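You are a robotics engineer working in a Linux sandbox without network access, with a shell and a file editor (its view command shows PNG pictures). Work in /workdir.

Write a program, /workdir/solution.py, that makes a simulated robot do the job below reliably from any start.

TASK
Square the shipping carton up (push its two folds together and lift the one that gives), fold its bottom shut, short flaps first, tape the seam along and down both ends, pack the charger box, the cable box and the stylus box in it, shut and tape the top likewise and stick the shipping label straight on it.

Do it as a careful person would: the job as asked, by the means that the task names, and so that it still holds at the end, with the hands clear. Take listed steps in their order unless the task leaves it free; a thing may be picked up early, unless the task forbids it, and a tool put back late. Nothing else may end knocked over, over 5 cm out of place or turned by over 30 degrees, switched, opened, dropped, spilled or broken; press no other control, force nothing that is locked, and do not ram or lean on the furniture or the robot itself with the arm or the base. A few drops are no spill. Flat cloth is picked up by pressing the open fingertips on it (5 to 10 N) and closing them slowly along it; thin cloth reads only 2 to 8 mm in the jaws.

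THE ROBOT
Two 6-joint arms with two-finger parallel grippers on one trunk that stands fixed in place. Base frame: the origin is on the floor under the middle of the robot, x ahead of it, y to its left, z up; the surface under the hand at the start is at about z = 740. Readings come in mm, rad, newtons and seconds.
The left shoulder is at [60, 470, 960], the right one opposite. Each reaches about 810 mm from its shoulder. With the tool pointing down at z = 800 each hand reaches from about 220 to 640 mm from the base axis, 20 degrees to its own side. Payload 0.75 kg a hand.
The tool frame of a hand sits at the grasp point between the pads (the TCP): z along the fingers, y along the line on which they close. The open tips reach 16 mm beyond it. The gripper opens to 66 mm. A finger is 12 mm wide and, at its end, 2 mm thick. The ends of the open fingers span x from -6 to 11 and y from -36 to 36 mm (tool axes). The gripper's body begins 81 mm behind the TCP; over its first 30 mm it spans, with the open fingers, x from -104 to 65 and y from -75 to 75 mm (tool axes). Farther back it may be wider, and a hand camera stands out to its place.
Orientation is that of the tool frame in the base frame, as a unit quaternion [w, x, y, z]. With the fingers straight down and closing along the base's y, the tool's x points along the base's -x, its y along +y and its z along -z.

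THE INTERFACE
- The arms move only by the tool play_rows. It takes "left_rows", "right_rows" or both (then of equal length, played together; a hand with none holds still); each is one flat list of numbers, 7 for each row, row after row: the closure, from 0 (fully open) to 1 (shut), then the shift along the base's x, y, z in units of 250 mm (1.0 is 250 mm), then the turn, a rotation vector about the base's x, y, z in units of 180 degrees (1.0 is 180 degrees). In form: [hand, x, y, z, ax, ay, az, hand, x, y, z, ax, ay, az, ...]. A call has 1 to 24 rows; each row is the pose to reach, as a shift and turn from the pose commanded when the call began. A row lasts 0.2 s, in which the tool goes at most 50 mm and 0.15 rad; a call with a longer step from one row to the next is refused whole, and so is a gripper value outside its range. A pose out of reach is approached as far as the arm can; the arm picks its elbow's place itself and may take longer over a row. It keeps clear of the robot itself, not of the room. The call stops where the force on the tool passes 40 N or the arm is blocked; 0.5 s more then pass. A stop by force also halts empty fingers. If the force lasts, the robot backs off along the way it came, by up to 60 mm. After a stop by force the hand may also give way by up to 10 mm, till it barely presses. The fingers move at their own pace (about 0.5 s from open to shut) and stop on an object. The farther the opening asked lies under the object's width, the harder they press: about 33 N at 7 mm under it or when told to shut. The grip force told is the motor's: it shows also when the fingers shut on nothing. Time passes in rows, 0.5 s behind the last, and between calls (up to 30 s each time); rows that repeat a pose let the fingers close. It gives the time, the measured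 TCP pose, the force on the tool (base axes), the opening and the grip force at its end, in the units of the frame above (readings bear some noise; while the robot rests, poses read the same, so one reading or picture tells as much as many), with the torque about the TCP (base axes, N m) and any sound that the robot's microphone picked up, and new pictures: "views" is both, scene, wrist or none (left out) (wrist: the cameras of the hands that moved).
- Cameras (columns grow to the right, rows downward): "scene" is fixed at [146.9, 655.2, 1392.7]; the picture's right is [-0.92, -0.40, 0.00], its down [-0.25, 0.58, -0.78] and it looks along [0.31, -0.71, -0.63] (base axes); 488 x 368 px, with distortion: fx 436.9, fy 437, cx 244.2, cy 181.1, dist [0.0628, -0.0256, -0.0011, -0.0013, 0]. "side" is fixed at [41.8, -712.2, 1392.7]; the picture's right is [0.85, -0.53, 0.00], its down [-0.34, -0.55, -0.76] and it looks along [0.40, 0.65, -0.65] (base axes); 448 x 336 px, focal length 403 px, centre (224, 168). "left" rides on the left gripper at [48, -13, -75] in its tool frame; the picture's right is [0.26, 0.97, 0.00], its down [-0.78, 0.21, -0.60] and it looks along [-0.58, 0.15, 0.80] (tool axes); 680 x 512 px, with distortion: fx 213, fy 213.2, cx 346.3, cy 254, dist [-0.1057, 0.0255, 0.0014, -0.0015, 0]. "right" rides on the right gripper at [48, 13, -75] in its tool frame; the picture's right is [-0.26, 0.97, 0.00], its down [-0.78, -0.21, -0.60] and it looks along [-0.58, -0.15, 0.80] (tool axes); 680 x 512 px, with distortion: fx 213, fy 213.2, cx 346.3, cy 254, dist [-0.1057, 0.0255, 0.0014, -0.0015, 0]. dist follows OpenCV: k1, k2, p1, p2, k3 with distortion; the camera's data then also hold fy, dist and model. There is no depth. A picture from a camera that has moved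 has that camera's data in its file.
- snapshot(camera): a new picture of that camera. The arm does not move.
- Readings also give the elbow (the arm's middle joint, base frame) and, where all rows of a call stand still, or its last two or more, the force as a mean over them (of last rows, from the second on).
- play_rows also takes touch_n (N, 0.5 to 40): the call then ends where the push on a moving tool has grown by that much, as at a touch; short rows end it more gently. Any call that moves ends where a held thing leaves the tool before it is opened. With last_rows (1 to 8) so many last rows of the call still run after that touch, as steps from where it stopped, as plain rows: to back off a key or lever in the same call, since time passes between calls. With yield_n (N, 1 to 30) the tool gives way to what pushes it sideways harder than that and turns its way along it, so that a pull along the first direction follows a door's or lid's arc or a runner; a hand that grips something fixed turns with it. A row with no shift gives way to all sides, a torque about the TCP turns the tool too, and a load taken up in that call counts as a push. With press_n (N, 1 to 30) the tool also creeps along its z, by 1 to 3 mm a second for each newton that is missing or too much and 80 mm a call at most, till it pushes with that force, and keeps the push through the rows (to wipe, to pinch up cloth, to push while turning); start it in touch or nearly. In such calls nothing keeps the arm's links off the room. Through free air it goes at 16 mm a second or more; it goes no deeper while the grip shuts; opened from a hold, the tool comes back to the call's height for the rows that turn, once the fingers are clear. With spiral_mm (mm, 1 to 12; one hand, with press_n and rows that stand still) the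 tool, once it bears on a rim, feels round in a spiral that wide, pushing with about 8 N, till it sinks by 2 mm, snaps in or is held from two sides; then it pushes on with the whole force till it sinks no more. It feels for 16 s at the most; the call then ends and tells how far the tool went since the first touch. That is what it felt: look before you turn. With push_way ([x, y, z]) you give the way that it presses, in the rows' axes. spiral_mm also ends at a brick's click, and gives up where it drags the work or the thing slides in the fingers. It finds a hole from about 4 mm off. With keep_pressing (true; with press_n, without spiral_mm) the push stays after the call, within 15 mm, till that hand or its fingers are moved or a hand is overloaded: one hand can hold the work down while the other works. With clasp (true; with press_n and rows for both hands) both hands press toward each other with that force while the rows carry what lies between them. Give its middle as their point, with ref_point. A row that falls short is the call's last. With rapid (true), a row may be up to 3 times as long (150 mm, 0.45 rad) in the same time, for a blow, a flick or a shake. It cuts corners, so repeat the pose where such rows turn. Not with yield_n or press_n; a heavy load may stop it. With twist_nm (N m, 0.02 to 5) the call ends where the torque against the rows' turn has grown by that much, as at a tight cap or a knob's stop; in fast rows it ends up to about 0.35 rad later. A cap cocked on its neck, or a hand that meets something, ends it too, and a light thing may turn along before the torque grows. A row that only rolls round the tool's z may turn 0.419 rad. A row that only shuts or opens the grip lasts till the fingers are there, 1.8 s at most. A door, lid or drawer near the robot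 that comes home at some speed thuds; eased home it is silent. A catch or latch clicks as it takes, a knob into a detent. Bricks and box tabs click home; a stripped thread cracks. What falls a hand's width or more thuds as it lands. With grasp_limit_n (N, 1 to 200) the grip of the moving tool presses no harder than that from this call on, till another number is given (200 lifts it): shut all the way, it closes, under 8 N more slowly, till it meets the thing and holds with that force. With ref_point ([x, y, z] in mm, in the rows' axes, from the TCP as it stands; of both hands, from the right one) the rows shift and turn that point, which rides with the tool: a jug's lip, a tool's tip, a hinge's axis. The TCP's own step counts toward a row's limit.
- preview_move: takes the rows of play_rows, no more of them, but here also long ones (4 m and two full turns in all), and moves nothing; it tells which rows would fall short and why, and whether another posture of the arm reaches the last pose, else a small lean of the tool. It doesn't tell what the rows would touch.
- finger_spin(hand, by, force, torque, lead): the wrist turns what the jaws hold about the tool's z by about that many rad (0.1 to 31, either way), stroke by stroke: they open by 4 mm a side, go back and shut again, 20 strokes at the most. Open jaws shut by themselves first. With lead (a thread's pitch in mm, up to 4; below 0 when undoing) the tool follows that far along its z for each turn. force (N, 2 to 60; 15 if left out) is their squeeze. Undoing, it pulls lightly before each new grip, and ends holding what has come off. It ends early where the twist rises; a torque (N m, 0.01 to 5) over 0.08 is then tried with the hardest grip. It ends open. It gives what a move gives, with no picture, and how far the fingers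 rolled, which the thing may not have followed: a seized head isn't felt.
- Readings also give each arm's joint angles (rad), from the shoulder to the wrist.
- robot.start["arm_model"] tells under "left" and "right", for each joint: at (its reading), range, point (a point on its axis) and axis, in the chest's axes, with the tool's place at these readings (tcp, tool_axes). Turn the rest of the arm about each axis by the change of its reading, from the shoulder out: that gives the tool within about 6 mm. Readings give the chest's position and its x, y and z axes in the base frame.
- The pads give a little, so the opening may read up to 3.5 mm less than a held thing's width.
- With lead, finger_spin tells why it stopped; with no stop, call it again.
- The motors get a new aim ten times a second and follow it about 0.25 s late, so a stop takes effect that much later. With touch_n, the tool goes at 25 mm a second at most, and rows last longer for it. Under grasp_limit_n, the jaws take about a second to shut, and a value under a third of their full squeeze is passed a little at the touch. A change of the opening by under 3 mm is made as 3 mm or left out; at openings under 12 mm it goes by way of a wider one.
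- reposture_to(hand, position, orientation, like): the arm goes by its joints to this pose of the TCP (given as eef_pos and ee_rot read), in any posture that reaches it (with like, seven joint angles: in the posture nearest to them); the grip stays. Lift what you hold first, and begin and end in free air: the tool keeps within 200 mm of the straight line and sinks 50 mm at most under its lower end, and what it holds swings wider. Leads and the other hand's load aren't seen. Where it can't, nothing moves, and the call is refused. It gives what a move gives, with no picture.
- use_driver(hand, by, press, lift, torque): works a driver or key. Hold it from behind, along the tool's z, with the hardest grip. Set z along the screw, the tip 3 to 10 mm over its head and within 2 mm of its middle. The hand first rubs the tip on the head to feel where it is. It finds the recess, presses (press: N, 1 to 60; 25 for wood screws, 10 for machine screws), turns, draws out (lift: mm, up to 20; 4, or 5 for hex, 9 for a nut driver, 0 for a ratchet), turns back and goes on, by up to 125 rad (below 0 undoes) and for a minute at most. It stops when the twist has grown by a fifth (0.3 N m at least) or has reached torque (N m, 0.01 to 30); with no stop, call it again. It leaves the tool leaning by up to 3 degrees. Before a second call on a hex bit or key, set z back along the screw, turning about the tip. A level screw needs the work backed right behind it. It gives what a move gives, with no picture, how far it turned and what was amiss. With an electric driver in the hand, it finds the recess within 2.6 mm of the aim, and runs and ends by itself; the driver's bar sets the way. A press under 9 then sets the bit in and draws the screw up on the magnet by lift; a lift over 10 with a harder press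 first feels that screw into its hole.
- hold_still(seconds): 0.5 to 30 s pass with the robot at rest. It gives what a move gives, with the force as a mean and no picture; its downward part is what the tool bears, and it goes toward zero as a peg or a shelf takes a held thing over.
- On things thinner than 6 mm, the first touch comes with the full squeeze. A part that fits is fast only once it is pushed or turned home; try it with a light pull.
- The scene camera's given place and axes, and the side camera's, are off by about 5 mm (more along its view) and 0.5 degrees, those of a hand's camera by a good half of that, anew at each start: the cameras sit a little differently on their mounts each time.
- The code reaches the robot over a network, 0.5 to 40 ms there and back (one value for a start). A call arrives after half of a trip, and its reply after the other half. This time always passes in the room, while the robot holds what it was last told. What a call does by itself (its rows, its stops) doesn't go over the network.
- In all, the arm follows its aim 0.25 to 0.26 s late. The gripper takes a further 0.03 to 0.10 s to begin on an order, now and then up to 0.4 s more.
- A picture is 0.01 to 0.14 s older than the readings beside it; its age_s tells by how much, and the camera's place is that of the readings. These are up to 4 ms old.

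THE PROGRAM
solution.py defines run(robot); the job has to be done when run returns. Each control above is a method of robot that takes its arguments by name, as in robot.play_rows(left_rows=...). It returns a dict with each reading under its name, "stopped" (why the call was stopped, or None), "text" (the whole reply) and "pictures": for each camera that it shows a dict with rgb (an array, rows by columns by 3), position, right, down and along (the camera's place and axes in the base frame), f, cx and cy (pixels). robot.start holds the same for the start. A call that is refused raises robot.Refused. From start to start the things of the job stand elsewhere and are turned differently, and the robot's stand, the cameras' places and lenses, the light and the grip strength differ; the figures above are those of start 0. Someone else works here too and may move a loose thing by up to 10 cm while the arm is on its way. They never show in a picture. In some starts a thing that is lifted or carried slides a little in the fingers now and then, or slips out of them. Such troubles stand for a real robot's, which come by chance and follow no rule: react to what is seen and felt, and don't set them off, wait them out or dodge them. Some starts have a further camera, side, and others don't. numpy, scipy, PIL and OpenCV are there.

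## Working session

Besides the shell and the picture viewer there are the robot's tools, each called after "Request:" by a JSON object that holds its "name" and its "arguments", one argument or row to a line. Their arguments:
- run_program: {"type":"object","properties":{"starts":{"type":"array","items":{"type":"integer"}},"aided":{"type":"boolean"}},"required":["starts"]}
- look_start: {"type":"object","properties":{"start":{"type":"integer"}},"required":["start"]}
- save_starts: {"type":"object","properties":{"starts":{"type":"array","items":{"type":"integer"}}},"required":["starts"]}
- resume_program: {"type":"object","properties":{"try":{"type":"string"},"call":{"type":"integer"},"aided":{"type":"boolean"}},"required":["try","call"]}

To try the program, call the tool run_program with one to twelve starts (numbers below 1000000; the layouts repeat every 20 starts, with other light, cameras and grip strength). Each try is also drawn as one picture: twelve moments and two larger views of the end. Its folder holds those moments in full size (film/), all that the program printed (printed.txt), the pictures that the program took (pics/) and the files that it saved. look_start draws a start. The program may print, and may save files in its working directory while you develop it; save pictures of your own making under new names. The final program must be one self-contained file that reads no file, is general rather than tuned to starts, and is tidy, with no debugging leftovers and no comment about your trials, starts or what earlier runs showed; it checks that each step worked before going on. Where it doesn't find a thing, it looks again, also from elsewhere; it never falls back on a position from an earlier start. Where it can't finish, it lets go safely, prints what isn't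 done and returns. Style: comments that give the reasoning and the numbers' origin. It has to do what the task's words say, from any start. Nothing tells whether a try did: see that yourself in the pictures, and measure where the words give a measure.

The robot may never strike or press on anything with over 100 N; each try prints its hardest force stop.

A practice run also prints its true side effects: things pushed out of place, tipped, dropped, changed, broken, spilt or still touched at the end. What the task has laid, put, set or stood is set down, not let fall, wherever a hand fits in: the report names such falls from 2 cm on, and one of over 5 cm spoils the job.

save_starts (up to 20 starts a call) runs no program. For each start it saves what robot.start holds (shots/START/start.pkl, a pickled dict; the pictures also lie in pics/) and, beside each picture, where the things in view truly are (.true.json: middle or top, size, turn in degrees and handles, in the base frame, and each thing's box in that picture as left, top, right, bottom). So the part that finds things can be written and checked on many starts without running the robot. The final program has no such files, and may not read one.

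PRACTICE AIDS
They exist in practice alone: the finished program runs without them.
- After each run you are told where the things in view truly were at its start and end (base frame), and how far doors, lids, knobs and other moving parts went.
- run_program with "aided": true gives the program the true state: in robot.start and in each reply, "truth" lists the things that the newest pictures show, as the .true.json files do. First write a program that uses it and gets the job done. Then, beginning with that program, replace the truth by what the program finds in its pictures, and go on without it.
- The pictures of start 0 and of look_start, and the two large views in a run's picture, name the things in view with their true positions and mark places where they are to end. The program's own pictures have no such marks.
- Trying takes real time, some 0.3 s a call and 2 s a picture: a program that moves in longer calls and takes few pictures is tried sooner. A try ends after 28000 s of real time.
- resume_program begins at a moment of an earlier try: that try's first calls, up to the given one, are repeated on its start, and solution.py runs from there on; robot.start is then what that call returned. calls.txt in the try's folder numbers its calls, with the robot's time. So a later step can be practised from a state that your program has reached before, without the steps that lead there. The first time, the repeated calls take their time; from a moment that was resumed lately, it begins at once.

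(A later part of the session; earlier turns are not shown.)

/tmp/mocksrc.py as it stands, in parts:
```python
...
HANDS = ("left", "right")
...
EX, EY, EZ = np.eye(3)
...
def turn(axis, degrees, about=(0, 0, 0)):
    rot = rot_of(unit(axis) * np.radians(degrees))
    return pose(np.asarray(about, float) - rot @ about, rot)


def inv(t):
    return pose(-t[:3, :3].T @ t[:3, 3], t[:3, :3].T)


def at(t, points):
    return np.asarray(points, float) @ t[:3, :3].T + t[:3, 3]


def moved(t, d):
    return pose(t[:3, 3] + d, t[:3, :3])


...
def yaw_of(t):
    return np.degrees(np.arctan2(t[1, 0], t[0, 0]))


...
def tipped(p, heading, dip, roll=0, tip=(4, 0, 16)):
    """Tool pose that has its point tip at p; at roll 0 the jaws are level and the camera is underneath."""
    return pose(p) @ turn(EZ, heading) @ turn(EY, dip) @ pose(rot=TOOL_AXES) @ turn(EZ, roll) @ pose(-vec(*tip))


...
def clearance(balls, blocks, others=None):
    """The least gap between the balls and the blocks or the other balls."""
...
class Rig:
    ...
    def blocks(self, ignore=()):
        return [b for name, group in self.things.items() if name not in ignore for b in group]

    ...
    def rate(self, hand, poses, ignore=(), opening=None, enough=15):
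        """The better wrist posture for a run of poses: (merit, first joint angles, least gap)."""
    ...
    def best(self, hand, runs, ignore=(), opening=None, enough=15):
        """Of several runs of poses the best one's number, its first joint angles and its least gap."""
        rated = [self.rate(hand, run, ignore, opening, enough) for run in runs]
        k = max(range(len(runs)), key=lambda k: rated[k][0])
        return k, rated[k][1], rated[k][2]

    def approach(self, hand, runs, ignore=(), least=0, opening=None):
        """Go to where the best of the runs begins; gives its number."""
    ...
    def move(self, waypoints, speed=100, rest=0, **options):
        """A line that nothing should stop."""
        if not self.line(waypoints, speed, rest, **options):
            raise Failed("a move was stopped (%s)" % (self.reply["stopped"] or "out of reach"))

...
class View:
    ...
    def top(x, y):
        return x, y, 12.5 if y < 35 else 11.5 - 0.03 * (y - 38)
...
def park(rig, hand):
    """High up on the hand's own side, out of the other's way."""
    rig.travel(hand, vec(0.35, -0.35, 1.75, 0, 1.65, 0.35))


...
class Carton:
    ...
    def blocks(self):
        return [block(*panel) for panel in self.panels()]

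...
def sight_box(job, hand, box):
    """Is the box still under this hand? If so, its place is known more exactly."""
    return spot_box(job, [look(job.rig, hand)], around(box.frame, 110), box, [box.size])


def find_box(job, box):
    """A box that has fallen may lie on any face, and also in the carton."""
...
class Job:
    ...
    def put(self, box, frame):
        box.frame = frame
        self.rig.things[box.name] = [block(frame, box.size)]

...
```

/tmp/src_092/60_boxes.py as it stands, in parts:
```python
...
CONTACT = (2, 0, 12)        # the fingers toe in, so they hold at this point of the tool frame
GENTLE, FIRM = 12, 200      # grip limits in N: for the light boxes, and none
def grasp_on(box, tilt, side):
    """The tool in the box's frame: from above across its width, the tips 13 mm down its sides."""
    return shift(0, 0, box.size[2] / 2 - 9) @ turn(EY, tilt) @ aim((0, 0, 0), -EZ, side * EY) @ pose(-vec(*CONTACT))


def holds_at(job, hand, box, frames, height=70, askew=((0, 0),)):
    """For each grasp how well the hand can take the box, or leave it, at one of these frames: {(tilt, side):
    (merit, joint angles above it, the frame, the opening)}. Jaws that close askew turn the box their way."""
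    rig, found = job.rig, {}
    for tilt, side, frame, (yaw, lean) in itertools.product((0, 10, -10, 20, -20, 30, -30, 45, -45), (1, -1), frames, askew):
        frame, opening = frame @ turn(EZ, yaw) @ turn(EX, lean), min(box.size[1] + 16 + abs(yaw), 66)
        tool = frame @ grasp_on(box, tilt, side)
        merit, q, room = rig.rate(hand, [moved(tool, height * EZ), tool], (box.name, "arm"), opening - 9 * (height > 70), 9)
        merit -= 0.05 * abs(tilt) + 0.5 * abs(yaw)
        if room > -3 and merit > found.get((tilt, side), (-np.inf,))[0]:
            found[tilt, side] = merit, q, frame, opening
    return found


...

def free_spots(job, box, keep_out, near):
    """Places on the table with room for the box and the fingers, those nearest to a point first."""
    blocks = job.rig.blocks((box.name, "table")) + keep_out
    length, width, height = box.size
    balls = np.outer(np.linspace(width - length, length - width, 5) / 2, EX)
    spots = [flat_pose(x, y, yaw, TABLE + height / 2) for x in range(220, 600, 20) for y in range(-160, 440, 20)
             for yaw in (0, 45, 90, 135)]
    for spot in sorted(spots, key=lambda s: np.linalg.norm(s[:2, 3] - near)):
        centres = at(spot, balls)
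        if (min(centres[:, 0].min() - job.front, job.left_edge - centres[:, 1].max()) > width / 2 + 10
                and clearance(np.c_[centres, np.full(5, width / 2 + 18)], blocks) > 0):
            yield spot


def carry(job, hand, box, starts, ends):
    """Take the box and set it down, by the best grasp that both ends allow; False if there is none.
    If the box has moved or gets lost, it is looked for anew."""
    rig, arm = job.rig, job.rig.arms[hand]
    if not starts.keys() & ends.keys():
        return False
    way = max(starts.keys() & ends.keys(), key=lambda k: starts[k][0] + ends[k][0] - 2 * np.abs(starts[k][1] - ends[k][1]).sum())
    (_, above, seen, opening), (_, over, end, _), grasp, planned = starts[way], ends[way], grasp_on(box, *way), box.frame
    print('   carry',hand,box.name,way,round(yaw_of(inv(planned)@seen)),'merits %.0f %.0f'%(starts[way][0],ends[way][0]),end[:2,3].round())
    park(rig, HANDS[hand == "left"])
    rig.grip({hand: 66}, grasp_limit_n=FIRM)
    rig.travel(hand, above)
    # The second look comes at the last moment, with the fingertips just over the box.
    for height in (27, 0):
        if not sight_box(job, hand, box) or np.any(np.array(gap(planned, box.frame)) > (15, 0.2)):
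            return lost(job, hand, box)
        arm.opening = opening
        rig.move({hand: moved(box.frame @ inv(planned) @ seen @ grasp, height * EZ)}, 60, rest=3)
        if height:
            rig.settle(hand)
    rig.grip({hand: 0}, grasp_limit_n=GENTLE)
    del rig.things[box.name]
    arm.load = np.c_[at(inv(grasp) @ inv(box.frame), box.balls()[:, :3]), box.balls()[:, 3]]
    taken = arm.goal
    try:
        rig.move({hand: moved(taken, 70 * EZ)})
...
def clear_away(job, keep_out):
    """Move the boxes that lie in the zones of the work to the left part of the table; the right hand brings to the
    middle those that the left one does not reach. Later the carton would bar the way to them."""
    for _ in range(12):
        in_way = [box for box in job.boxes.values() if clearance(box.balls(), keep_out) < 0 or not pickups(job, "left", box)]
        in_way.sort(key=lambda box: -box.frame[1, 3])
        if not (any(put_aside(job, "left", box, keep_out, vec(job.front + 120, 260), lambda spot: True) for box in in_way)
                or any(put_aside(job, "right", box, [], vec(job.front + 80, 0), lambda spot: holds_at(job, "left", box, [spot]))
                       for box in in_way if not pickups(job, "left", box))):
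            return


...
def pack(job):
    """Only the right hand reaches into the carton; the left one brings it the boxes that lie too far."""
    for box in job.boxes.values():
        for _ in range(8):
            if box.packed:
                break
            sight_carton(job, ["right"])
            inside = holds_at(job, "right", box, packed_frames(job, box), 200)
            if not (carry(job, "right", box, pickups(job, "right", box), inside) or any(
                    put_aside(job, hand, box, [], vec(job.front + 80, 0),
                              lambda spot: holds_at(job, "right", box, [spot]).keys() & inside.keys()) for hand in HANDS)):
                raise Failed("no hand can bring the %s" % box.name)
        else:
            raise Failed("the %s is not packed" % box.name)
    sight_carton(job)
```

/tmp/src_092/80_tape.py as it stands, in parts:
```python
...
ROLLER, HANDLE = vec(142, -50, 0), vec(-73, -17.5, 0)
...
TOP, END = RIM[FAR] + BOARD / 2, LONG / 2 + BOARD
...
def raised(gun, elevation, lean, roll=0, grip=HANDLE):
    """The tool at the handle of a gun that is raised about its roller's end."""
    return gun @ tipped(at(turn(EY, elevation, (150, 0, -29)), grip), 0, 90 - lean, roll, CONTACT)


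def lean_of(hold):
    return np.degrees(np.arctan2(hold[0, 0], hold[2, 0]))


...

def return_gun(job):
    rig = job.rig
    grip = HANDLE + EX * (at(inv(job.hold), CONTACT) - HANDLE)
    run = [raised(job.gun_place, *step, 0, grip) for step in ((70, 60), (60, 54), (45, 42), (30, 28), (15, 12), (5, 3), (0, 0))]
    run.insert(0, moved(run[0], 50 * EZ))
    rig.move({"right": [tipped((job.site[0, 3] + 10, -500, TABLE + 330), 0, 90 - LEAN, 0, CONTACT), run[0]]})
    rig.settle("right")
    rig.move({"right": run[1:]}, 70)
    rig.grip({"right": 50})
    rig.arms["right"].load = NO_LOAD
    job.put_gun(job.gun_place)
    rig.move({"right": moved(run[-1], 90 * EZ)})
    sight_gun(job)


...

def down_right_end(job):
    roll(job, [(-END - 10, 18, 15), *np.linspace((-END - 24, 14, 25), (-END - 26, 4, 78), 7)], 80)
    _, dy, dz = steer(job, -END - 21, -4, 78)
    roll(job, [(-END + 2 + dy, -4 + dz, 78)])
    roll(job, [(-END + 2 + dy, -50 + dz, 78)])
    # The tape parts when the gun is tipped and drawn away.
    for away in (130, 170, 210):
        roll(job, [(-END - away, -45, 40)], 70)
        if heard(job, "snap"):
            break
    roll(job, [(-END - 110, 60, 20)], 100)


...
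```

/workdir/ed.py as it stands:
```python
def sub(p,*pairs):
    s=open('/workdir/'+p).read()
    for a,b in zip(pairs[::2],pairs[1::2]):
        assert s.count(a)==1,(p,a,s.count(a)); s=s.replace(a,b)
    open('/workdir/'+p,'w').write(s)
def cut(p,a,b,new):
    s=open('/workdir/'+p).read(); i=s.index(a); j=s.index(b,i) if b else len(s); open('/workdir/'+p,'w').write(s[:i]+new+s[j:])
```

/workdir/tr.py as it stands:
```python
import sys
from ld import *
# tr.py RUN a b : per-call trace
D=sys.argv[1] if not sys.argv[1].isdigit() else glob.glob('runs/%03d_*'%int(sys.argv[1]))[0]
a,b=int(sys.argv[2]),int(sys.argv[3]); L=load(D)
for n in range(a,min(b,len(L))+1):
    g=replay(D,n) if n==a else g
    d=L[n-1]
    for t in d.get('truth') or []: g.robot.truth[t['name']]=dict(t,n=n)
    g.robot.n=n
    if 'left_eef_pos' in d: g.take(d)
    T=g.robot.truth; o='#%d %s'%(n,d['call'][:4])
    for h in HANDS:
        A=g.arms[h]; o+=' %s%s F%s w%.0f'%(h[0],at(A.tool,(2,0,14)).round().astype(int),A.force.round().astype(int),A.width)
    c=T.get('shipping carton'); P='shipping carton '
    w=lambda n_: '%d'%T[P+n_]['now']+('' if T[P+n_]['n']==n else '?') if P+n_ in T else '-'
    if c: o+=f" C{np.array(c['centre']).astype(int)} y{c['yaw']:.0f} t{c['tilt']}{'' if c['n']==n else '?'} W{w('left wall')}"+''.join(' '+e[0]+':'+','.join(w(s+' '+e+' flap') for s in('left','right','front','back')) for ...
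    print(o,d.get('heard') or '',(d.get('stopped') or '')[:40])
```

```bash
cd /workdir && for D in runs/089_start15 runs/090_start15; do echo $D; grep "carry\|survey\|^==\|sight_box\|TROUBLE\|STOP\|SLID.*box" $D/out.txt | head -24 | cut -c1-200; done; grep -n "def drag" -A32 src/70_form.py
```

```text
runs/089_start15
== 0 finding the things
#65 survey front 177 left 345 err -4 -0 -0.1 | err -5 -0 0.3 | err -4 -1 0.1 | err -1 -6 1.7 | err -2 -3 -0.2 | err -5 -1 -0.2
== 1 squaring the carton
   carry left stylus box (45, -1) -25 merits -12 10 [300. 260.]
#68 sight_box err -4 -1 -1.3 (160, 32, 22)
#71 sight_box err -7 -1 -1.6 (160, 32, 22)
   carry left charger box (45, 1) 0 merits 9 11 [400. 200.]
#85 sight_box err -4 -2 -0.2 (80, 52, 36)
#88 sight_box err -4 -3 -0.2 (80, 52, 36)
#160 TROUBLE Failed('the carton is not found') work_at:2386 square:2344 g:2537 sight_carton:1324
#177 TROUBLE Failed('the carton is not found') work_at:2385 g:2537 sight_carton:1324
#194 TROUBLE Failed('the carton is not found') work_at:2385 g:2537 sight_carton:1324
#211 TROUBLE Failed('the carton is not found') work_at:2385 g:2537 sight_carton:1324
runs/090_start15
== 0 finding the things
#65 survey front 177 left 345 err -4 -1 -0.1 | err -5 -1 0.3 | err -4 -1 -0.1 | err -0 -6 1.5 | err -2 -3 -0.4 | err -5 -1 -0.1
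== 1 squaring the carton
   carry left stylus box (-30, -1) 25 merits -15 14 [300. 260.]
#69 sight_box err 3 -1 0.1 (160, 32, 22)
#74 sight_box err 3 -1 0.0 (160, 32, 22)
   carry left charger box (45, -1) 0 merits 12 12 [400. 200.]
#86 sight_box err -3 -2 -0.4 (80, 52, 36)
#91 sight_box err -3 -1 -0.3 (80, 52, 36)
== 2 standing it up
  #175 STOP stopped in row 6 (right hand): the force on the tool passed its limit at 40 N (the readings are from after the stop); the commanded pose is now the measured one
#175 TROUBLE Failed('a move was stopped (stopped in row 6 (right hand): the force on the tool passed its limit at 40 N (the readings are from after the stop); the commanded pose is now the measured on
== 3 folding the bottom shut
  #223 STOP stopped in row 1 (right hand): the held thing left the tool; the commanded pose is now the measured one
== 4 taping the bottom
#540 TROUBLE Failed('the tape gun is not in the hand') work_at:2406 tape:2146 take_gun:1999 hang:2012 g:2557 sight_hold:1350
#640 TROUBLE Failed('the tape gun is not in the hand') work_at:2406 tape:2146 take_gun:1999 hang:2012 g:2557 sight_hold:1350
#745 TROUBLE Failed('the tape gun is not in the hand') work_at:2406 tape:2146 take_gun:1999 hang:2012 g:2557 sight_hold:1350
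#856 TROUBLE Failed('the tape gun is not in the hand') work_at:2406 tape:2146 take_gun:1999 hang:2012 g:2557 sight_hold:1350
52:def drag(job, goal):
53-    """Slide the flat carton to this place with the right hand's fingertips pressed on its middle."""
54-    rig, flat, right = job.rig, job.flat, job.rig.arms["right"]
55-    holds = [flat @ aim((0, -10, 12.5), turn(EX, lean)[:3, :3] @ -EZ, s * EX) @ shift(0, 0, -16) for lean in (0, 20) for s in (1, -1)]
56-    way = goal[:3, 3] - flat[:3, 3]
57-    rig.grip({"right": 66})
58-    hold = holds[rig.approach("right", [[moved(h, 60 * EZ), h, moved(h, way)] for h in holds], ("carton", "table"))]
59-    # A reading of 16 N is some 10 N of true push.
60-    for depth in range(-4, 13, 2):
61-        rig.move({"right": moved(hold, -depth * EZ)}, 60)
62-        if right.force[2] > 16:
63-            break
64-    rig.move({"right": moved(right.goal, way)}, 60)
65-    rig.move({"right": moved(right.goal, (right.goal - right.tool)[:3, 3] * (1, 1, 0))})
66-    rig.move({"right": moved(right.tool, 70 * EZ)})
67-    job.lay_flat(moved(flat, way))
68-
69-
70-def swivel(job, goal):
71-    """Turn the flat carton to the goal's heading by a push on an edge, near a corner; False if there is no room for it.
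72-    It turns about a point some 75 mm beyond its middle."""
73-    rig, flat = job.rig, job.flat
74-    angle = yaw_of(inv(flat) @ goal)
75-    mirror, pushes = vec(np.sign(angle), 1, 1), []
76-    for point, way, centre in (((-131, -150, 4), EX, 75 * EY), ((129, 150, 4), -EX, -75 * EY),
77-                               ((100, -186, 4), EY, -110 * EX), ((-100, 186, 4), -EY, 110 * EX)):
78-        point, way = point * mirror, way * mirror
79-        turned = [flat @ turn(EZ, a, centre * mirror) for a in np.linspace(0, angle, 4)]
80-        tips = [at(flat, point - 10 * way)] + [at(frame, point) for frame in turned] + [at(turned[-1], point - 6 * way)]
81-        if lying_room(job, turned[-1]) > min(lying_room(job, flat) - 3, 0):
82-            pushes += [(gap(turned[-1], goal)[0], turned[-1], [tipped(tip, heading, dip, roll) for tip in
83-                                                               [tips[0] + 50 * EZ] + tips + [tips[-1] + 50 * EZ]])
84-                       for heading, dip in ((0, 88), (30, 70), (70, 70)) for roll in (0, 180)]
```

```bash
cd /workdir && sed -n 1,52p src/70_form.py && sed -n 84,240p src/70_form.py
```

```text
# --------------------------------------------------------- squaring the carton

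def lying(flat, angle=90):
    """The carton where the flat one lay, its right wall raised by this angle: its front wall stays on the table."""
    a = np.radians(angle)
    return Carton(flat @ shift(0, WIDE / 2 * (1 - np.cos(a)), BOARD + WIDE / 2 * np.sin(a)) @ turn(EY, -90), angle - 90)


def pin_runs(flat):
    """The left hand's shut tips come down beside the left fold, slide into its notch, and later draw back from it."""
    return [[flat @ tipped(p, heading, dip, roll) for p in ((0, 195, 80), (0, 191, 0.5), (0, 185, 0.5), (0, 205, 5))]
            for heading in (-90, -75, -60, -110) for dip in (42, 46) for roll in (90, -90)]


def scoop(flat, side, angle, inward=0.0, up=0.0):
    """The right hand's lower fingertip in the right fold's notch, the right wall raised by this angle."""
    a, radius = np.radians(angle), np.interp(angle, (70, 90), (150, 146))
    tip = (0, -36 - radius * np.cos(a) + inward, 3.7 + radius * np.sin(a) + up)
    return flat @ tipped(tip, 90, np.interp(angle, (0, 90, 135), (62, 39.5, 66.5)), 90 * side, (4, -33 * side, 16))


def scoop_runs(flat, start=2):
    return [[scoop(flat, side, start, -14, 70)] + [scoop(flat, side, angle) for angle in np.linspace(start, 134, 6)]
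            for side in (1, -1)]


def flap_hold(carton, dip, aside, s, side=FAR):
    """The right hand's pinch on a long flap."""
    return (carton.flap(side) @ shift(0, 0, 58) @ turn(EZ, 90 * side) @ turn(EY, dip) @ turn(EX, aside)
            @ aim((0, 0, 0), -EZ, s * EX) @ pose(-vec(*CONTACT)))


def lift_runs(frame, site, skew=0.0, height=STANDING):
    """The right hand pinches the lying carton's upper flap and stands the carton up, its middle at this height."""
    steps = np.linspace(0, 1, 10)
    way = [blend(frame, moved(site, height * EZ), s) for s in steps]
    for step, a in zip(way, steps * np.pi / 2):
        step[2, 3] = TABLE + height * np.sin(a) + (WIDE / 2 + 1) * np.cos(a) + 7 * np.sin(2 * a) * (height < STANDING)
    # The flap has play in the fingers, so the hand leads by 16 degrees to get the carton over its dead centre.
    runs = [[flap_hold(Carton(f, skew), lead, aside, side) for f, lead in zip(way + way[-1:], [16] * 10 + [0])]
            for aside in (-10, 0, 10, 30) for side in (1, -1)]
    return [[run[0] @ shift(0, 0, -45)] + run + [moved(run[-1], 35 * EZ)] for run in runs]


def zones(flat, site):
    """The parts of the table that the squaring and the later work need."""
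    return [block(flat, (290, 400, 100)), block(flat, (190, 640, 100)), block(site, (270, 480, 100))]


def drag(job, goal):
                       for heading, dip in ((0, 88), (30, 70), (70, 70)) for roll in (0, 180)]
    rig.grip({"right": 0})
    for _, end, run in sorted(pushes, key=lambda push: push[0]):
        if rig.rate("right", run, ("carton", "table"))[2] > 5:
            rig.approach("right", [run], ("carton", "table"))
            rig.move({"right": run[1:]}, 60)
            job.lay_flat(end)
            return True
    return False


def open_up(job, start, press):
    """Push the folds together and lift the right one, from the angle at which the right wall stands. The creases
    spring back by about 45 degrees, so the wall is taken on to 134 degrees, which is as far as it goes."""
    rig, flat, (left, right) = job.rig, job.flat, job.rig.arms.values()

    def pin(inward, up=-6):
        return flat @ shift(0, -inward, up) @ inv(flat) @ touching

    def tip():
        return at(inv(flat) @ right.tool, (4, -33 * side, 16))

    def apart():
        return np.linalg.norm((at(inv(flat) @ left.tool, (4, 0, 16)) - tip())[1:])

    def squeeze(angle, inward, up=0, until=0):
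        """Lead the right hand inward till the folds are that near or it reads 22 N, some 17 of them true.
        The push bends its wrist, which lowers the tip by a fifth of the overlap."""
        for inward in range(inward, 46, 5):
            rig.move({"right": scoop(flat, side, angle, inward, up + inward / 5)}, 40, blocked=True)
            if apart() < until or -right.force @ flat[:3, 1] > 22:
                break
        return inward

    def gives(up):
        """The fold's edge is 7 mm high, and only a push near its hinge starts the walls apart. The tip comes to it from
        below, since a touch from above tips the carton. Gives the overlap that has taken the wall to 23 degrees, or None."""
        rig.move({"right": [scoop(flat, side, 2, -16, z) for z in (12, -4, up)]}, 50)
        rig.settle("right"); print('   ready', tip()); st()
        rig.move({"left": pin(1), "right": scoop(flat, side, 2, -2, up)}, 40)
        rig.move({"left": pin(4), "right": scoop(flat, side, 2, 6, up)}, 40, blocked=True)
        inward = squeeze(2, 12, up)
        before = apart(); print('   pushed', tip(), 'up %.1f apart %.1f inward %d' % (up, before, inward)); st()
        if before > 360:
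            rig.move({"right": [scoop(flat, side, angle, inward - less, 2) for angle, less in ((5, 0), (10, 1), (16, 4), (23, 7))]}, 40)
            # At 23 degrees the folds are 7 mm nearer; a carton that only rose as a plank keeps its length.
            inward = squeeze(23, inward - 7, until=before - 4.5); print('   lifted', tip(), 'apart %.1f inward %d' % (apart(), inward)); st('23')
            if 4 < before - apart() < 10:
                return inward
        rig.move({"left": [pin(1), pin(-6)], "right": [scoop(flat, side, 8, 4), scoop(flat, side, 6, -16)]}, 40)
        return None

    job.carton, job.doubts = lying(flat, start), [lying(flat, angle) for angle in (2, 15, 30, 45, 60, 80)]
    rig.grip({"left": 0, "right": 66}, grasp_limit_n=FIRM)
    runs = pin_runs(flat)
    _, beside, touching, away = runs[rig.approach("left", runs, ("carton", "flaps", "table"), -3)]
    rig.move({"left": [beside, pin(-6)]})
    side = (1, -1)[rig.approach("right", scoop_runs(flat, start), ("carton", "flaps", "table", "arm"), -3)]
    if start > 12:
        rig.move({"left": pin(3), "right": scoop(flat, side, start, -10)})
        rig.settle("right")
        overlap = 12
        rig.move({"right": scoop(flat, side, start, overlap)}, 40)
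    elif not (overlap := next(filter(None, map(gives, (0, 2, -2, 4, -4, 1, 6))), None)):
        raise Failed("the fold does not give")
    rig.move({"left": [pin(3)] * 7, "right": [scoop(flat, side, *step) for step in
                                              np.linspace((max(start + 5, 30), overlap), (82, 8), 7)]}, 50); st('82')
    # The left hand gets in the wall's way now. The right one bears down enough for the table's friction to take over.
    rig.move({"left": [pin(-2), away, away],
              "right": [scoop(flat, side, angle, 6, -press) for angle in (92, 100, 102)]}, 40); st('free')
    job.set_carton(lying(flat, 102))
    park(rig, "left")
    rig.move({"right": [scoop(flat, side, angle, 5, up) for angle, up in ((110, -press), (120, 0), (128, 0), (134, 0))]},
             50, rest=20); st("134")
    rig.move({"right": [scoop(flat, side, angle, 5) for angle in range(130, 79, -10)] + [scoop(flat, side, 75, -50, 30)]}, 70)
    job.set_carton(lying(flat, 82))


def stand_up(job):
    rig = job.rig
    for _ in range(3):
        if job.carton.stands:
            return
        height = TOP if job.carton.turned else STANDING
        park(rig, "left")
        runs = lift_runs(job.carton.frame, job.site, job.carton.skew, height)
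        rig.grip({"right": 24})
        run = runs[rig.approach("right", runs, ("carton", "flaps"))]
        rig.move({"right": run[1]})
        rig.settle("right")
        rig.grip({"right": 0})
        job.expect(job.carton.moved_to(moved(job.site, height * EZ)))
        rig.move({"right": run[2:-1]})
        rig.grip({"right": 24})
        rig.move({"right": run[-1]})
        sight_carton(job)
    raise Failed("the carton does not stand")


def true_up(job):
    """The right hand draws the carton to the site by its far flap, and the left one pushes the near wall till the
    corners are right: friction in the creases keeps the walls wherever they are put, some 12 degrees about square."""
    rig, carton = job.rig, job.carton
    far = Carton(moved(job.site, (carton.frame[2, 3] - TABLE) * EZ)).wall(FAR)

    def placed(skew):
        return carton.moved_to(far @ inv(Carton(np.eye(4), skew).wall(FAR)), skew)

    # A carton whose far flap is out of reach is first fetched by its near one.
    for side in (FAR, NEAR):
        runs = [[hold @ shift(0, 0, -50), hold, flap_hold(placed(carton.skew), 0, aside, s, side)]
                for aside in (10, 30, 45) for s in (1, -1) for hold in [flap_hold(carton, 0, aside, s, side)]]
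        if rig.best("right", runs, ("carton", "flaps"))[2] > 0:
            break
    rig.grip({"left": 0, "right": 40})
    _, hold, there = runs[rig.approach("right", runs, ("carton", "flaps"))]
    rig.move({"right": hold})
    rig.grip({"right": 0})
    rig.move({"right": there}, 60)
    rig.settle("right")
    job.set_carton(placed(carton.skew))
    if carton.skew < -2 and side == FAR:
        runs = [[tipped(at(placed(skew).wall(LEFT), (BOARD / 2 + 2, 52, 20)), yaw_of(job.site) - 80, dip, roll, (2, 0, 14))
                 for skew in (carton.skew - 14, 1)] for dip in (25, 35, 45) for roll in (0, 90, -90, 180)]
        clear, square_ = runs[rig.approach("left", runs, ("carton", "flaps"))]
        rig.move({"left": [square_, square_, clear]}, 50)
    rig.grip({"right": 16})
    rig.move({"right": there @ shift(0, 0, -50)})
    job.set_carton(placed(0))


# ------------------------------------------------------------------ the flaps

def push_short_flaps(job):
    """The open tube shears away between slippery fingertips. So each hand pushes with the end of a pad, which grips,
    while its other finger passes over the flap; and both push at once, since a crease is stronger than the table's friction."""
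    rig, carton, runs = job.rig, job.carton, {}
    rig.grip({"left": 32, "right": 32})
    job.set_carton(carton, (LEFT, RIGHT))
    for hand, side, dips in (("left", LEFT, (40, 45)), ("right", RIGHT, (60, 70))):
        first = min(carton.flaps[UPPER_FLAPS, side], 0) - 13
        tips = [at(carton.flap(side, angle=a), (BOARD / 2, 0, 58)) for a in np.linspace(first, 98, 14)]
        options = [[tipped(tip, yaw_of(carton.wall(side)) + 180, dip, 90 * s, (2, -16 * s, 16)) for tip in [tips[0] + 45 * EZ] + tips]
                   for dip in dips for s in (1, -1)]
        runs[hand] = options[rig.approach(hand, options, ("carton", "flaps", "worked flaps"), -8)]
    rig.move({hand: run[1:] for hand, run in runs.items()}, 60)
    rig.insist(*HANDS); cs(carton,'pushed',job.carton.turned)
    rig.robot.hold_still(seconds=2)
    rig.move({hand: run[:5:-1] + [moved(run[5], 70 * EZ)] for hand, run in runs.items()})
    carton.flaps[UPPER_FLAPS, [LEFT, RIGHT]] = 52
    job.set_carton(carton)


def pushers(carton, side, angle):
    """Runs in which the fingertips follow a long flap to this angle, on the face that they push. They come down clear of
    its edge, and for a push inward they may brace the carton first."""
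    now, inward = carton.flaps[UPPER_FLAPS, side], angle > 0
```

```bash
cd /workdir && awk '/^== 2/,/^== 3/' runs/093_start23/out.txt | cut -c1-220; python3 tr.py runs/093_start23 148 160 | cut -c1-220; grep -c "passed its limit" runs/09[0-3]_start*/out.txt
```

```text
== 2 standing it up
   approach right 5 of 8 gap 9 [ 1.5  0.3  2.4 -1.5  1.3  1.1]
  #157 STOP stopped in row 6 (right hand): the force on the tool passed its limit at 40 N (the readings are from after the stop); the commanded pose is now the measured one
Trouble with standing it up: a move was stopped (stopped in row 6 (right hand): the force on the tool passed its limit at 40 N (the readings are from after the stop); the commanded pose is now the measured one).
#157 TROUBLE Failed('a move was stopped (stopped in row 6 (right hand): the force on the tool passed its limit at 40 N (the readings are from after the stop); the commanded pose is now the measured one)') work_at:2557 st
#157  l[ 307  380 1108] e[ 0  0 -1] F[-4  1 -5] w0 r[ 480 -214 1039] e[0 0 1] F[-18  -8 -10] w2 C [ 326 -213  903] y-82 t84 wall 81,81 b:0,0,0,-12 t:0,0,0?,0
   carton share 0.77
#168 sight_carton [ 416. -214.  866.] y7 err [-3 -2  0  0  0  0] skew -9 (-8) [-11   2   0   2] ([-12   1   0   0])
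   cpu 1 t 330 saved at 168
== 3 folding the bottom shut
#148 snap l[ 405   39 1053] F[-8  7 -2] w0 r[ 408 -442 1054] F[ 0  2 -6] w66 C[ 439 -195  742] y-101 t0 W81 b:1,0,0?,0 t:0,0,0?,0  
#149 play l[ 309  376 1094] F[ 7 -4  5] w0 r[ 408 -442 1056] F[ 1  0 -6] w66 C[ 439 -195  742] y-101 t0 W81 b:1?,0,0,0 t:0,0,0,0  
#150 play l[ 308  378 1094] F[ 9 -3  4] w0 r[ 408 -443 1056] F[ 0  0 -6] w24 C[ 439 -195  742] y-101 t0 W81 b:1?,0,0,0 t:0,0,0,0  
#151 play l[ 307  379 1094] F[ 7 -2  2] w0 r[ 362 -246  948] F[7 9 0] w24 C[ 439 -195  742] y-101 t0 W81 b:1,0,0,0 t:0,0,0,0  
#152 play l[ 307  379 1094] F[ 4 -1  0] w0 r[ 286 -198  905] F[2 3 4] w24 C[ 439 -195  742] y-101 t0 W81 b:1,0,0,0 t:0,0,0,0  
#153 play l[ 307  379 1094] F[ 4 -1  1] w0 r[ 284 -195  904] F[0 3 4] w24 C[ 439 -195  742] y-101 t0 W81 b:1,0,0,0 t:0,0,0,0  
#154 play l[ 307  379 1094] F[4 0 1] w0 r[ 327 -197  891] F[-3 -8  5] w24 C[ 439 -195  742] y-101 t0 W81 b:1,0,0,0 t:0,0,0,0  
#155 play l[ 307  379 1094] F[ 3 -2  0] w0 r[ 328 -195  895] F[-3 -6 10] w5 C[ 440 -195  742] y-101 t0 W82 b:1,0,0,-1 t:0,0,0,0  
#156 play l[ 307  379 1094] F[ 3 -2  1] w0 r[ 463 -213 1023] F[-11  -7  14] w5 C[ 388 -199  832] y-88 t51 W82 b:0,0,0,-30 t:0,0,0?,0  
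#157 play l[ 306  379 1094] F[-4  1 -5] w0 r[ 478 -213 1025] F[-18  -8 -10] w2 C[ 326 -213  903] y-82 t84 W81 b:0,0,0,-12 t:0,0,0?,0  stopped in row 6 (right hand): the force
#158 snap l[ 306  379 1094] F[-4  1 -5] w0 r[ 478 -213 1025] F[-18  -8 -10] w2 C[ 330 -213  896] y-82 t81 W81 b:0,0,0,-15 t:0,0,0?,0  
#159 play l[ 306  379 1094] F[-3  0 -4] w0 r[ 478 -213 1026] F[-18  -9  -9] w17 C[ 342 -212  866] y-82 t90 W81 b:0,0,0,-12 t:0,0,0?,0  
#160 play l[ 306  379 1094] F[ 2 -1  1] w14 r[ 479 -213 1026] F[-17  -8  -8] w17 C[ 342 -212  866] y-82 t90 W81 b:0,0,0,-12 t:0,0,0?,0  
runs/090_start10/out.txt:0
runs/090_start15/out.txt:3
runs/090_start2/out.txt:0
runs/090_start4/out.txt:6
runs/090_start5/out.txt:0
runs/090_start7/out.txt:0
runs/091_start25/out.txt:3
runs/091_start27/out.txt:0
runs/091_start28/out.txt:0
runs/091_start31/out.txt:0
runs/091_start33/out.txt:0
runs/092_start20/out.txt:0
runs/092_start21/out.txt:0
runs/092_start22/out.txt:0
runs/092_start23/out.txt:0
runs/092_start24/out.txt:0
runs/092_start26/out.txt:0
runs/092_start29/out.txt:1
runs/092_start30/out.txt:0
runs/092_start32/out.txt:0
runs/092_start34/out.txt:0
runs/093_start20/out.txt:0
runs/093_start22/out.txt:0
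runs/093_start23/out.txt:3
runs/093_start24/out.txt:0
runs/093_start26/out.txt:0
runs/093_start30/out.txt:0
runs/093_start35/out.txt:0
```

```bash
cd /workdir && cp -r src /tmp/src_093 && cat ed.py && grep -n "def tipped" -A12 src/10_geom.py && cat src/50_see.py | sed -n 1,208p
```

```text
def sub(p,*pairs):
    s=open('/workdir/'+p).read()
    for a,b in zip(pairs[::2],pairs[1::2]):
        assert s.count(a)==1,(p,a,s.count(a)); s=s.replace(a,b)
    open('/workdir/'+p,'w').write(s)
def cut(p,a,b,new):
    s=open('/workdir/'+p).read(); i=s.index(a); j=s.index(b,i) if b else len(s); open('/workdir/'+p,'w').write(s[:i]+new+s[j:])
119:def tipped(p, heading, dip, roll=0, tip=(4, 0, 16)):
120-    """Tool pose that has its point tip at p; at roll 0 the jaws are level and the camera is underneath."""
121-    return pose(p) @ turn(EZ, heading) @ turn(EY, dip) @ pose(rot=TOOL_AXES) @ turn(EZ, roll) @ pose(-vec(*tip))
122-
123-
124-def shoulder(hand):
125-    return vec(60, -470 * SIDE[hand], 960)
126-
127-
128-def spin(axis, a):
129-    c, s = np.cos(a), np.sin(a)
130-    return np.array([[[1, 0, 0], [0, c, -s], [0, s, c]], [[c, 0, s], [0, 1, 0], [-s, 0, c]],
131-                     [[c, -s, 0], [s, c, 0], [0, 0, 1]]][axis])


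# ---------------------------------------------------------- finding the things

CELL = 3.0                                  # mm to a pixel of the plan views
# Mixtures of the tones that show the things' edges.
WHITER, BLUER, REDDER, CARD = (0.7, 0.5, 0), (0, 1, 0), (0, 0, -1.5), (1, 0.5, 1.67)
WHOLE_TABLE = (100, 960, -900, 620)


def plan_view(views, colour, height, region):
    """How much each place at this height has the colour, from -1 to 1, by all views; 0 where none sees it."""
    x, y = np.meshgrid(np.arange(*region[:2], CELL), np.arange(*region[2:], CELL))
    points = np.dstack([x, y, np.full(x.shape, TABLE + height)])
    total, weights = 0, 1e-5
    for view in views:
        pixels, sight = view.project(points), view.camera[:3, 3] - points
        # Near and steep views count most.
        weight = view.sees(pixels, points) * np.maximum(sight[..., 2], 0) / (sight ** 2).sum(2)
        total, weights = total + weight * (2 * view.like(colour, pixels) - 1), weights + weight
    return np.float32(total / weights)


def oblong(length, width, x0=0, y0=0):
    """A shape tells how far each point lies outside it."""
    return lambda x, y: np.maximum(np.abs(x - x0) - length / 2, np.abs(y - y0) - width / 2)


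def match(views, colour, height, region, shape, size, yaws, ground=None):
    """The poses at which a shape of this colour, with a rim of another colour or of the ground's, fits best."""
    plan = plan_view(views, colour, height, region)
    rest = plan_view(views, ground, height, region) if ground else -plan
    x, y = np.meshgrid(*[CELL * np.arange(-(size // CELL), size // CELL + 1)] * 2)
    scores = []
    for yaw in np.radians(yaws):
        out = shape(np.cos(yaw) * x + np.sin(yaw) * y, np.cos(yaw) * y - np.sin(yaw) * x)
        scores.append(sum(cv2.filter2D(image, -1, np.float32(part / part.sum() / 2), borderType=cv2.BORDER_CONSTANT)
                          for image, part in ((plan, out < 0), (rest, (out > 0) & (out < 15)))))
    best, which = np.max(scores, 0), np.argmax(scores, 0)
    peaks = np.argwhere((best == ndimage.maximum_filter(best, 25)) & (best > max(best.max() - 0.25, 0.1)))
    return [flat_pose(region[0] + CELL * i, region[2] + CELL * j, yaws[which[j, i]], TABLE + height)
            for j, i in sorted(peaks, key=lambda p: -best[tuple(p)])[:3]]


def surest(fits):
    """Of (thing, share) pairs the one with the greatest share."""
    return max(fits, key=lambda fit: fit[1], default=(None, 0))


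def fit_edges(views, images, outline, start, spread, reaches, signed=True, noise=0.7):
    """Fit a model's numbers to the edges in the views. outline(numbers, view) gives points and tangents, and spread
    how far off each number may be. Gives the numbers, and the share of the visible edges that they explain."""
    numbers = start = np.asarray(start, float)
    steps = np.diag(np.asarray(spread, float))
    for reach in reaches:
        slopes_, misfits, scales, count = [np.zeros((0, len(start)))], [np.zeros(0)], [np.zeros(0)], 0
        for view, image in zip(views, images):
            points, tangents, shown = outline(numbers, view)
            if not shown.any():
                continue
            points, tangents = points[shown], tangents[shown]
            # Reach and misfit are in mm at the thing, since the cameras' own errors are.
            size = np.median(np.linalg.norm(points - view.camera[:3, 3], axis=1)) / view.focal[0]
            pixels, normals, good, seen = view.edges(image, points, tangents, max(reach / size, 2), signed=signed)
            here, weight = view.project(points), size / (noise + 0.5 * size)
            there = np.array([view.project(outline(numbers + 0.01 * step, view)[0][shown]) for step in steps])
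            slopes_.append(weight * ((there - here) * normals).sum(2).T[good] / 0.01)
            misfits.append(weight * ((pixels - here) * normals).sum(1)[good])
            scales.append(np.full(good.sum(), max(0.4 * reach * weight / size, 1)))
            count += seen.sum()
        slope, misfit, prior = np.vstack(slopes_), np.concatenate(misfits), (start - numbers) / spread
        d = np.zeros(len(start))
        for _ in range(8):
            weighted = slope.T / (1 + ((misfit - slope @ d) / np.concatenate(scales)) ** 2)
            d = np.linalg.solve(weighted @ slope + 4 * np.eye(len(d)), weighted @ misfit + 4 * prior)
        numbers = numbers + d * spread
    return numbers, (np.abs(misfit - slope @ d) < 1.5).sum() / (count + 5)


def fit_lying(views, tone, frame, edges, reaches=(8, 5, 3)):
    """Fit the place and turn of a thing on the table. edges(eye) gives its outline as seen from there, in its frame."""
    outlines = {view: edge_points(edges(at(inv(frame), view.camera[:3, 3])), 8) for view in views}

    def placed(d):
        return frame @ flat_pose(*d, 0)

    def outline(d, view):
        points, tangents = outlines[view]
        return at(placed(d), points), tangents @ placed(d)[:3, :3].T, np.ones(len(points), bool)

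    d, share = fit_edges(views, [view.tones @ np.float32(tone) for view in views], outline, (0, 0, 0), (8, 8, 6), reaches)
    return placed(d), share


def loop(corners):
    return list(zip(corners, np.roll(corners, -1, 0)))


def silhouette(size, eye):
    """The edges round a box at the origin as seen from the eye, the box to their left."""
    edges = set()
    for k, s in itertools.product(range(3), (-1, 1)):
        if s * eye[k] > size[k] / 2:
            face = [tuple(np.roll((s, u, s * v), k)) for u, v in ((1, 1), (-1, 1), (-1, -1), (1, -1))]
            edges |= set(zip(face, face[1:] + face[:1]))
    return [np.multiply(edge, size) / 2 for edge in sorted(edges) if edge[::-1] not in edges]


def around(frame, reach):
    return frame[0, 3] - reach, frame[0, 3] + reach, frame[1, 3] - reach, frame[1, 3] + reach


def shade(job, views, *ignore):
    for view in views:
        view.shade(job.rig.blocks(("table", "unknown") + ignore))


def find_table(job, views):
    """The table's front and left edges: up to them the wood outweighs all else."""
    x0, _, y0, _ = WHOLE_TABLE
    wood = plan_view(views, "brown", 0, WHOLE_TABLE) - 0.1

    def cells(start, a, b):
        return slice(int((a - start) / CELL), int((b - start) / CELL))

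    job.front = 450 - CELL * np.argmax(np.cumsum(wood[cells(y0, -600, 200), cells(x0, x0, 450)].mean(0)[::-1]))
    job.left_edge = CELL * np.argmax(np.cumsum(wood[cells(y0, 0, 620), cells(x0, job.front, job.front + 450)].mean(1)))


def spot_leaflet(job, views):
    """Its white face rises from the wood along a 420 mm line, and leans back by 20 degrees."""
    face = [(0, -210, 0), (96, -210, 265), (96, 210, 265), (0, 210, 0)]
    feet = match(views, "white", 0, (job.front + 250, 960, -700, 300),
                 lambda x, y: oblong(24, 420, 12)(x, y) + 99 * (x > 24), 240, range(-40, 41, 2))
    for foot in feet[:1]:
        job.put_leaflet(fit_lying(views, WHITER, foot, lambda eye: loop(face), (15, 8, 4))[0] @ shift(96, 0, 0) @ turn(EZ, 90))
    return bool(feet)


def label_edges(eye):
    return loop([(u * LABEL[0] / 2, v * LABEL[1] / 2, 0) for u, v in ((1, 1), (-1, 1), (-1, -1), (1, -1))])


def find_label(views, height, region):
    return surest(fit_lying(views, WHITER, frame, label_edges)
                  for frame in match(views, "white", height, region, oblong(*LABEL), 90, range(-90, 90, 4)))


def spot_label(job, views, region):
    """A white oblong on the feeder, which is 75 mm high, dark, and lies under all of it but one end."""
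    shade(job, views, "label", "feeder")
    label, share = find_label(views, 75, region)
    print('   label share %.2f' % share)
    if share < 0.35:
        return False
    dark = plan_view(views, "black", 75, around(label, 120))
    ends = [at(label, [(s * 70, y, 0) for y in range(-45, 46, 10)])[:, :2] - label[:2, 3] for s in (1, -1)]
    ahead, back = (dark[tuple(((end + 120) / CELL).astype(int).T[::-1])].mean() for end in ends)
    reversed_ = back > ahead if job.label is None else label[:3, 0] @ job.label[:3, 0] < 0
    job.put_label(label @ turn(EZ, 180 * reversed_))
    return True


def spot_gun(job, views, region):
    """The lying gun, by its red handle and hub. The orange roll tells which way it points and which side is up:
    after a fall its plate may be on top, and then covers the hub and half of the roll."""
    middle = vec(-90.5, -17.5, 0)

    def circle(radius, angles, z):
        return [(38 + radius * np.cos(a), 10 + radius * np.sin(a), z) for a in np.radians(angles)]

    def fit(bar, yaw, up):
        frame = moved(bar, (4 * up - 18) * EZ) @ turn(EZ, yaw) @ turn(EX, 90 - 90 * up) @ pose(-middle)
        hub = loop(circle(37, range(0, 360, 20), 26)) * (up > 0)
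        frame, share = surest(fit_lying(views, REDDER, frame @ shift(along, 0, 0), lambda eye: hub + [
            edge + middle for edge in silhouette((125, 21, 28), eye - middle)]) for along in (0, -12, 12))
        ring = at(frame, circle(46, range(0, 360, 15) if up > 0 else range(30, 151, 10), 26 * up))
        orange = [view.like("orange", pixels)[view.sees(pixels, ring)] for view in views for pixels in [view.project(ring)]]
        return frame, share * min(np.concatenate(orange).sum() / (sum(map(len, orange)) + 2) / 0.5, 1)

    shade(job, views, "gun")
    gun, share = surest(fit(bar, yaw, up) for bar in match(views, "red", 43, region, oblong(125, 23), 80, range(0, 180, 4))
                        for yaw in (0, 180) for up in (1, -1))
    print('   gun share %.2f' % share)
    if share > 0.35:
        job.put_gun(gun)
    return share > 0.35


BOX_COLOURS = {"stylus box": "black", "cable box": "blue", "charger box": "white"}


def spot_box(job, views, region, box, sizes):
    """The box on the table in this region, lying in one of the ways that the sizes tell."""
    def fits(size):
        for frame in match(views, BOX_COLOURS[box.name], size[2], region, oblong(*size[:2]), size[0] / 2 + 24,
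                           range(0, 180, 4), "brown"):
            frame, share = fit_lying(views, BLUER, moved(frame, -size[2] / 2 * EZ), lambda eye: silhouette(size, eye))
            yield (frame, size), share

    shade(job, views, box.name)
    found, share = surest(fit for size in sizes for fit in fits(size))
    print('   %s share %.2f' % (box.name, share))
    if share < 0.25:
        return False
    frame, box.size = found
    job.put(box, frame if box.frame is None or frame[:3, 0] @ box.frame[:3, 0] > 0 else frame @ turn(EZ, 180))
    return True
```

```bash
cd /workdir && python3 - <<'E'
from ed import *
sub('src/80_tape.py',
'''def return_gun(job):
    rig = job.rig
    grip = HANDLE + EX * (at(inv(job.hold), CONTACT) - HANDLE)
    run = [raised(job.gun_place, *step, 0, grip) for step in ((70, 60), (60, 54), (45, 42), (30, 28), (15, 12), (5, 3), (0, 0))]
''','''def return_gun(job):
    """The roller's end touches down first, and the table turns the gun in the fingers. From 83 degrees on it would
    tip over backward, so it comes down at 66, and the hand keeps its lean till the touch is sure."""
    rig, lean = job.rig, min(lean_of(job.hold) + 24, 78)
    grip = HANDLE + EX * (at(inv(job.hold), CONTACT) - HANDLE)
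    run = [raised(job.gun_place, *step, 0, grip) for step in ((66, lean), (54, lean), (42, 48), (28, 28), (15, 12), (5, 3), (0, 0))]
''',
'''    roll(job, [(-END + 2 + dy, -4 + dz, 78)])
    roll(job, [(-END + 2 + dy, -50 + dz, 78)])
''','''    # The gun's play gives first. The tape takes hold once the wall keeps the hand itself back by some 5 mm.
    for depth in (2, 6, 10, 14):
        roll(job, [(-END + depth + dy, -4 + dz, 78)])
        if (right.goal - right.tool)[:3, 3] @ job.carton.frame[:3, 1] > 5:
            break
    roll(job, [(-END + depth + 2 + dy, -50 + dz, 78)])
''',
'''def down_right_end(job):
''','''def down_right_end(job):
    right = job.rig.arms["right"]
''')
cut('src/60_boxes.py','def holds_at','def free_spots','''def holds_at(job, hand, box, frames, height=70):
    """For each grasp how well the hand can take the box, or leave it, at one of these frames:
    {(tilt, side): (merit, joint angles above it, the frame)}."""
    found, opening = {}, box.size[1] + (16 if height <= 70 else 7)
    for tilt, side, frame in itertools.product((0, 10, -10, 20, -20, 30, -30, 45, -45), (1, -1), frames):
        tool = frame @ grasp_on(box, tilt, side)
        merit, q, room = job.rig.rate(hand, [moved(tool, height * EZ), tool], (box.name, "arm"), min(opening, 66), 9)
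        merit -= 0.05 * abs(tilt)
        if room > -3 and merit > found.get((tilt, side), (-np.inf,))[0]:
            found[tilt, side] = merit, q, frame
    return found


def pickups(job, hand, box):
    return holds_at(job, hand, box, [box.frame])


def nudge(job, box):
    """Slide a box that leaves the fingers no room 40 mm toward the open, with a shut fingertip pressed on its top.
    False if the box needs no such help, or no hand can give it."""
    rig = job.rig

    def room(way):
        balls = box.balls() + np.r_[way, 0]
        return min(clearance(np.vstack([balls, balls + (0, 0, 60, 0)]), rig.blocks((box.name, "table"))),
                   balls[:, 0].min() - job.front, job.left_edge - balls[:, 1].max())

    if any(pickups(job, hand, box) for hand in HANDS):
        return False
    way = max((at(turn(EZ, yaw), 40 * EX) for yaw in range(0, 360, 30)), key=lambda way: room(way / 2) + room(way))
    # Behind the middle the tip does not roll the box over; 7 mm of overlap make about 5 N.
    tip = at(box.frame, (0, 0, box.size[2] / 2 - 7)) - way / 6
    runs = [[tipped(p, heading, dip, roll) for p in (tip + 55 * EZ, tip, tip + way, tip + way + 55 * EZ)]
            for heading in range(0, 360, 45) for dip in (55, 75) for roll in (0, 90, 180, -90)]
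    gap_, hand = max((rig.best(hand, runs, (box.name, "table", "arm"), 0)[2], hand) for hand in HANDS)
    if gap_ < 0:
        return False
    park(rig, HANDS[hand == "left"])
    rig.grip({hand: 0}, grasp_limit_n=FIRM)
    rig.move({hand: runs[rig.approach(hand, runs, (box.name, "table"))][1:]}, 50)
    job.put(box, moved(box.frame, way))
    rig.grip({hand: 66})
    if not sight_box(job, hand, box):
        find_box(job, box)
    return True


''')
sub('src/60_boxes.py',
'''    (_, above, seen, opening), (_, over, end, _), grasp, planned = starts[way], ends[way], grasp_on(box, *way), box.frame
    print('   carry',hand,box.name,way,round(yaw_of(inv(planned)@seen)),''','''    (_, above, planned), (_, over, end), grasp = starts[way], ends[way], grasp_on(box, *way)
    print('   carry',hand,box.name,way,''',
'''        arm.opening = opening
        rig.move({hand: moved(box.frame @ inv(planned) @ seen @ grasp, height * EZ)}, 60, rest=3)''','''        arm.opening = min(box.size[1] + 16, 66)
        rig.move({hand: moved(box.frame @ grasp, height * EZ)}, 60, rest=3)''',
'''                       for box in in_way if not pickups(job, "left", box))):
            return''','''                       for box in in_way if not pickups(job, "left", box))
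                or any(nudge(job, box) for box in in_way)):
            return''',
'''            if not (carry(job, "right", box, pickups(job, "right", box), inside) or any(''','''            if not (carry(job, "right", box, pickups(job, "right", box), inside) or nudge(job, box) or any(''')
E
git -C /workdir status >/dev/null 2>&1; diff /tmp/src_093/60_boxes.py src/60_boxes.py | head -20; ./mk20
```

```text
14,19c14,18
< def holds_at(job, hand, box, frames, height=70, askew=((0, 0),)):
<     """For each grasp how well the hand can take the box, or leave it, at one of these frames: {(tilt, side):
<     (merit, joint angles above it, the frame, the opening)}. Jaws that close askew turn the box their way."""
<     rig, found = job.rig, {}
<     for tilt, side, frame, (yaw, lean) in itertools.product((0, 10, -10, 20, -20, 30, -30, 45, -45), (1, -1), frames, askew):
<         frame, opening = frame @ turn(EZ, yaw) @ turn(EX, lean), min(box.size[1] + 16 + abs(yaw), 66)
---
> def holds_at(job, hand, box, frames, height=70):
>     """For each grasp how well the hand can take the box, or leave it, at one of these frames:
>     {(tilt, side): (merit, joint angles above it, the frame)}."""
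>     found, opening = {}, box.size[1] + (16 if height <= 70 else 7)
>     for tilt, side, frame in itertools.product((0, 10, -10, 20, -20, 30, -30, 45, -45), (1, -1), frames):
21,22c20,21
<         merit, q, room = rig.rate(hand, [moved(tool, height * EZ), tool], (box.name, "arm"), opening - 9 * (height > 70), 9)
<         merit -= 0.05 * abs(tilt) + 0.5 * abs(yaw)
---
>         merit, q, room = job.rig.rate(hand, [moved(tool, height * EZ), tool], (box.name, "arm"), min(opening, 66), 9)
>         merit -= 0.05 * abs(tilt)
24c23
0 11s ok ["standing it up 8 right ['stand_up:1771', 'robot']"]
1 11s ok ["squaring the carton 6 left ['clear_away:1567', 'put_aside:1558', 'carry:1516', 'robot']", "standing it up 8 right ['stand_up:1771', 'robot']"]
2 16s ok ["standing it up 8 right ['stand_up:1771', 'robot']"]
3 11s ok []
4 11s ok ["standing it up 8 right ['stand_up:1771', 'robot']", "packing 6 right ['pack:1593', 'carry:1516', 'robot']"]
5 15s ok []
6 13s ok []
7 15s ok ["standing it up 7 right ['stand_up:1771', 'robot']"]
8 47s ok ["standing it up 8 right ['stand_up:1771', 'robot']"]
9 15s ok ["standing it up 8 right ['stand_up:1771', 'robot']"]
10 24s packing: Failed('no hand can bring the cable box') in ['pack'] []
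11 14s ok ["packing 5 right ['pack:1593', 'carry:1516', 'robot']", "labelling 6 left ['stick_label:2408', 'lay_label:2394', 'robot']"]
12 14s ok []
13 12s ok []
14 13s ok ["standing it up 8 right ['stand_up:1771', 'robot']", "packing 3 right ['pack:1593', 'carry:1516', 'robot']"]
15 17s ok ["standing it up 8 right ['stand_up:1771', 'robot']", "labelling 3 left ['stick_label:2408', 'lay_label:2394', 'robot']"]
16 12s ok []
17 22s ok ["standing it up 5 right ['stand_up:1770', 'robot']"]
18 10s ok []
19 11s ok ["standing it up 8 right ['stand_up:1771', 'robot']", "packing 8 right ['pack:1593', 'carry:1516', 'robot']"]
```

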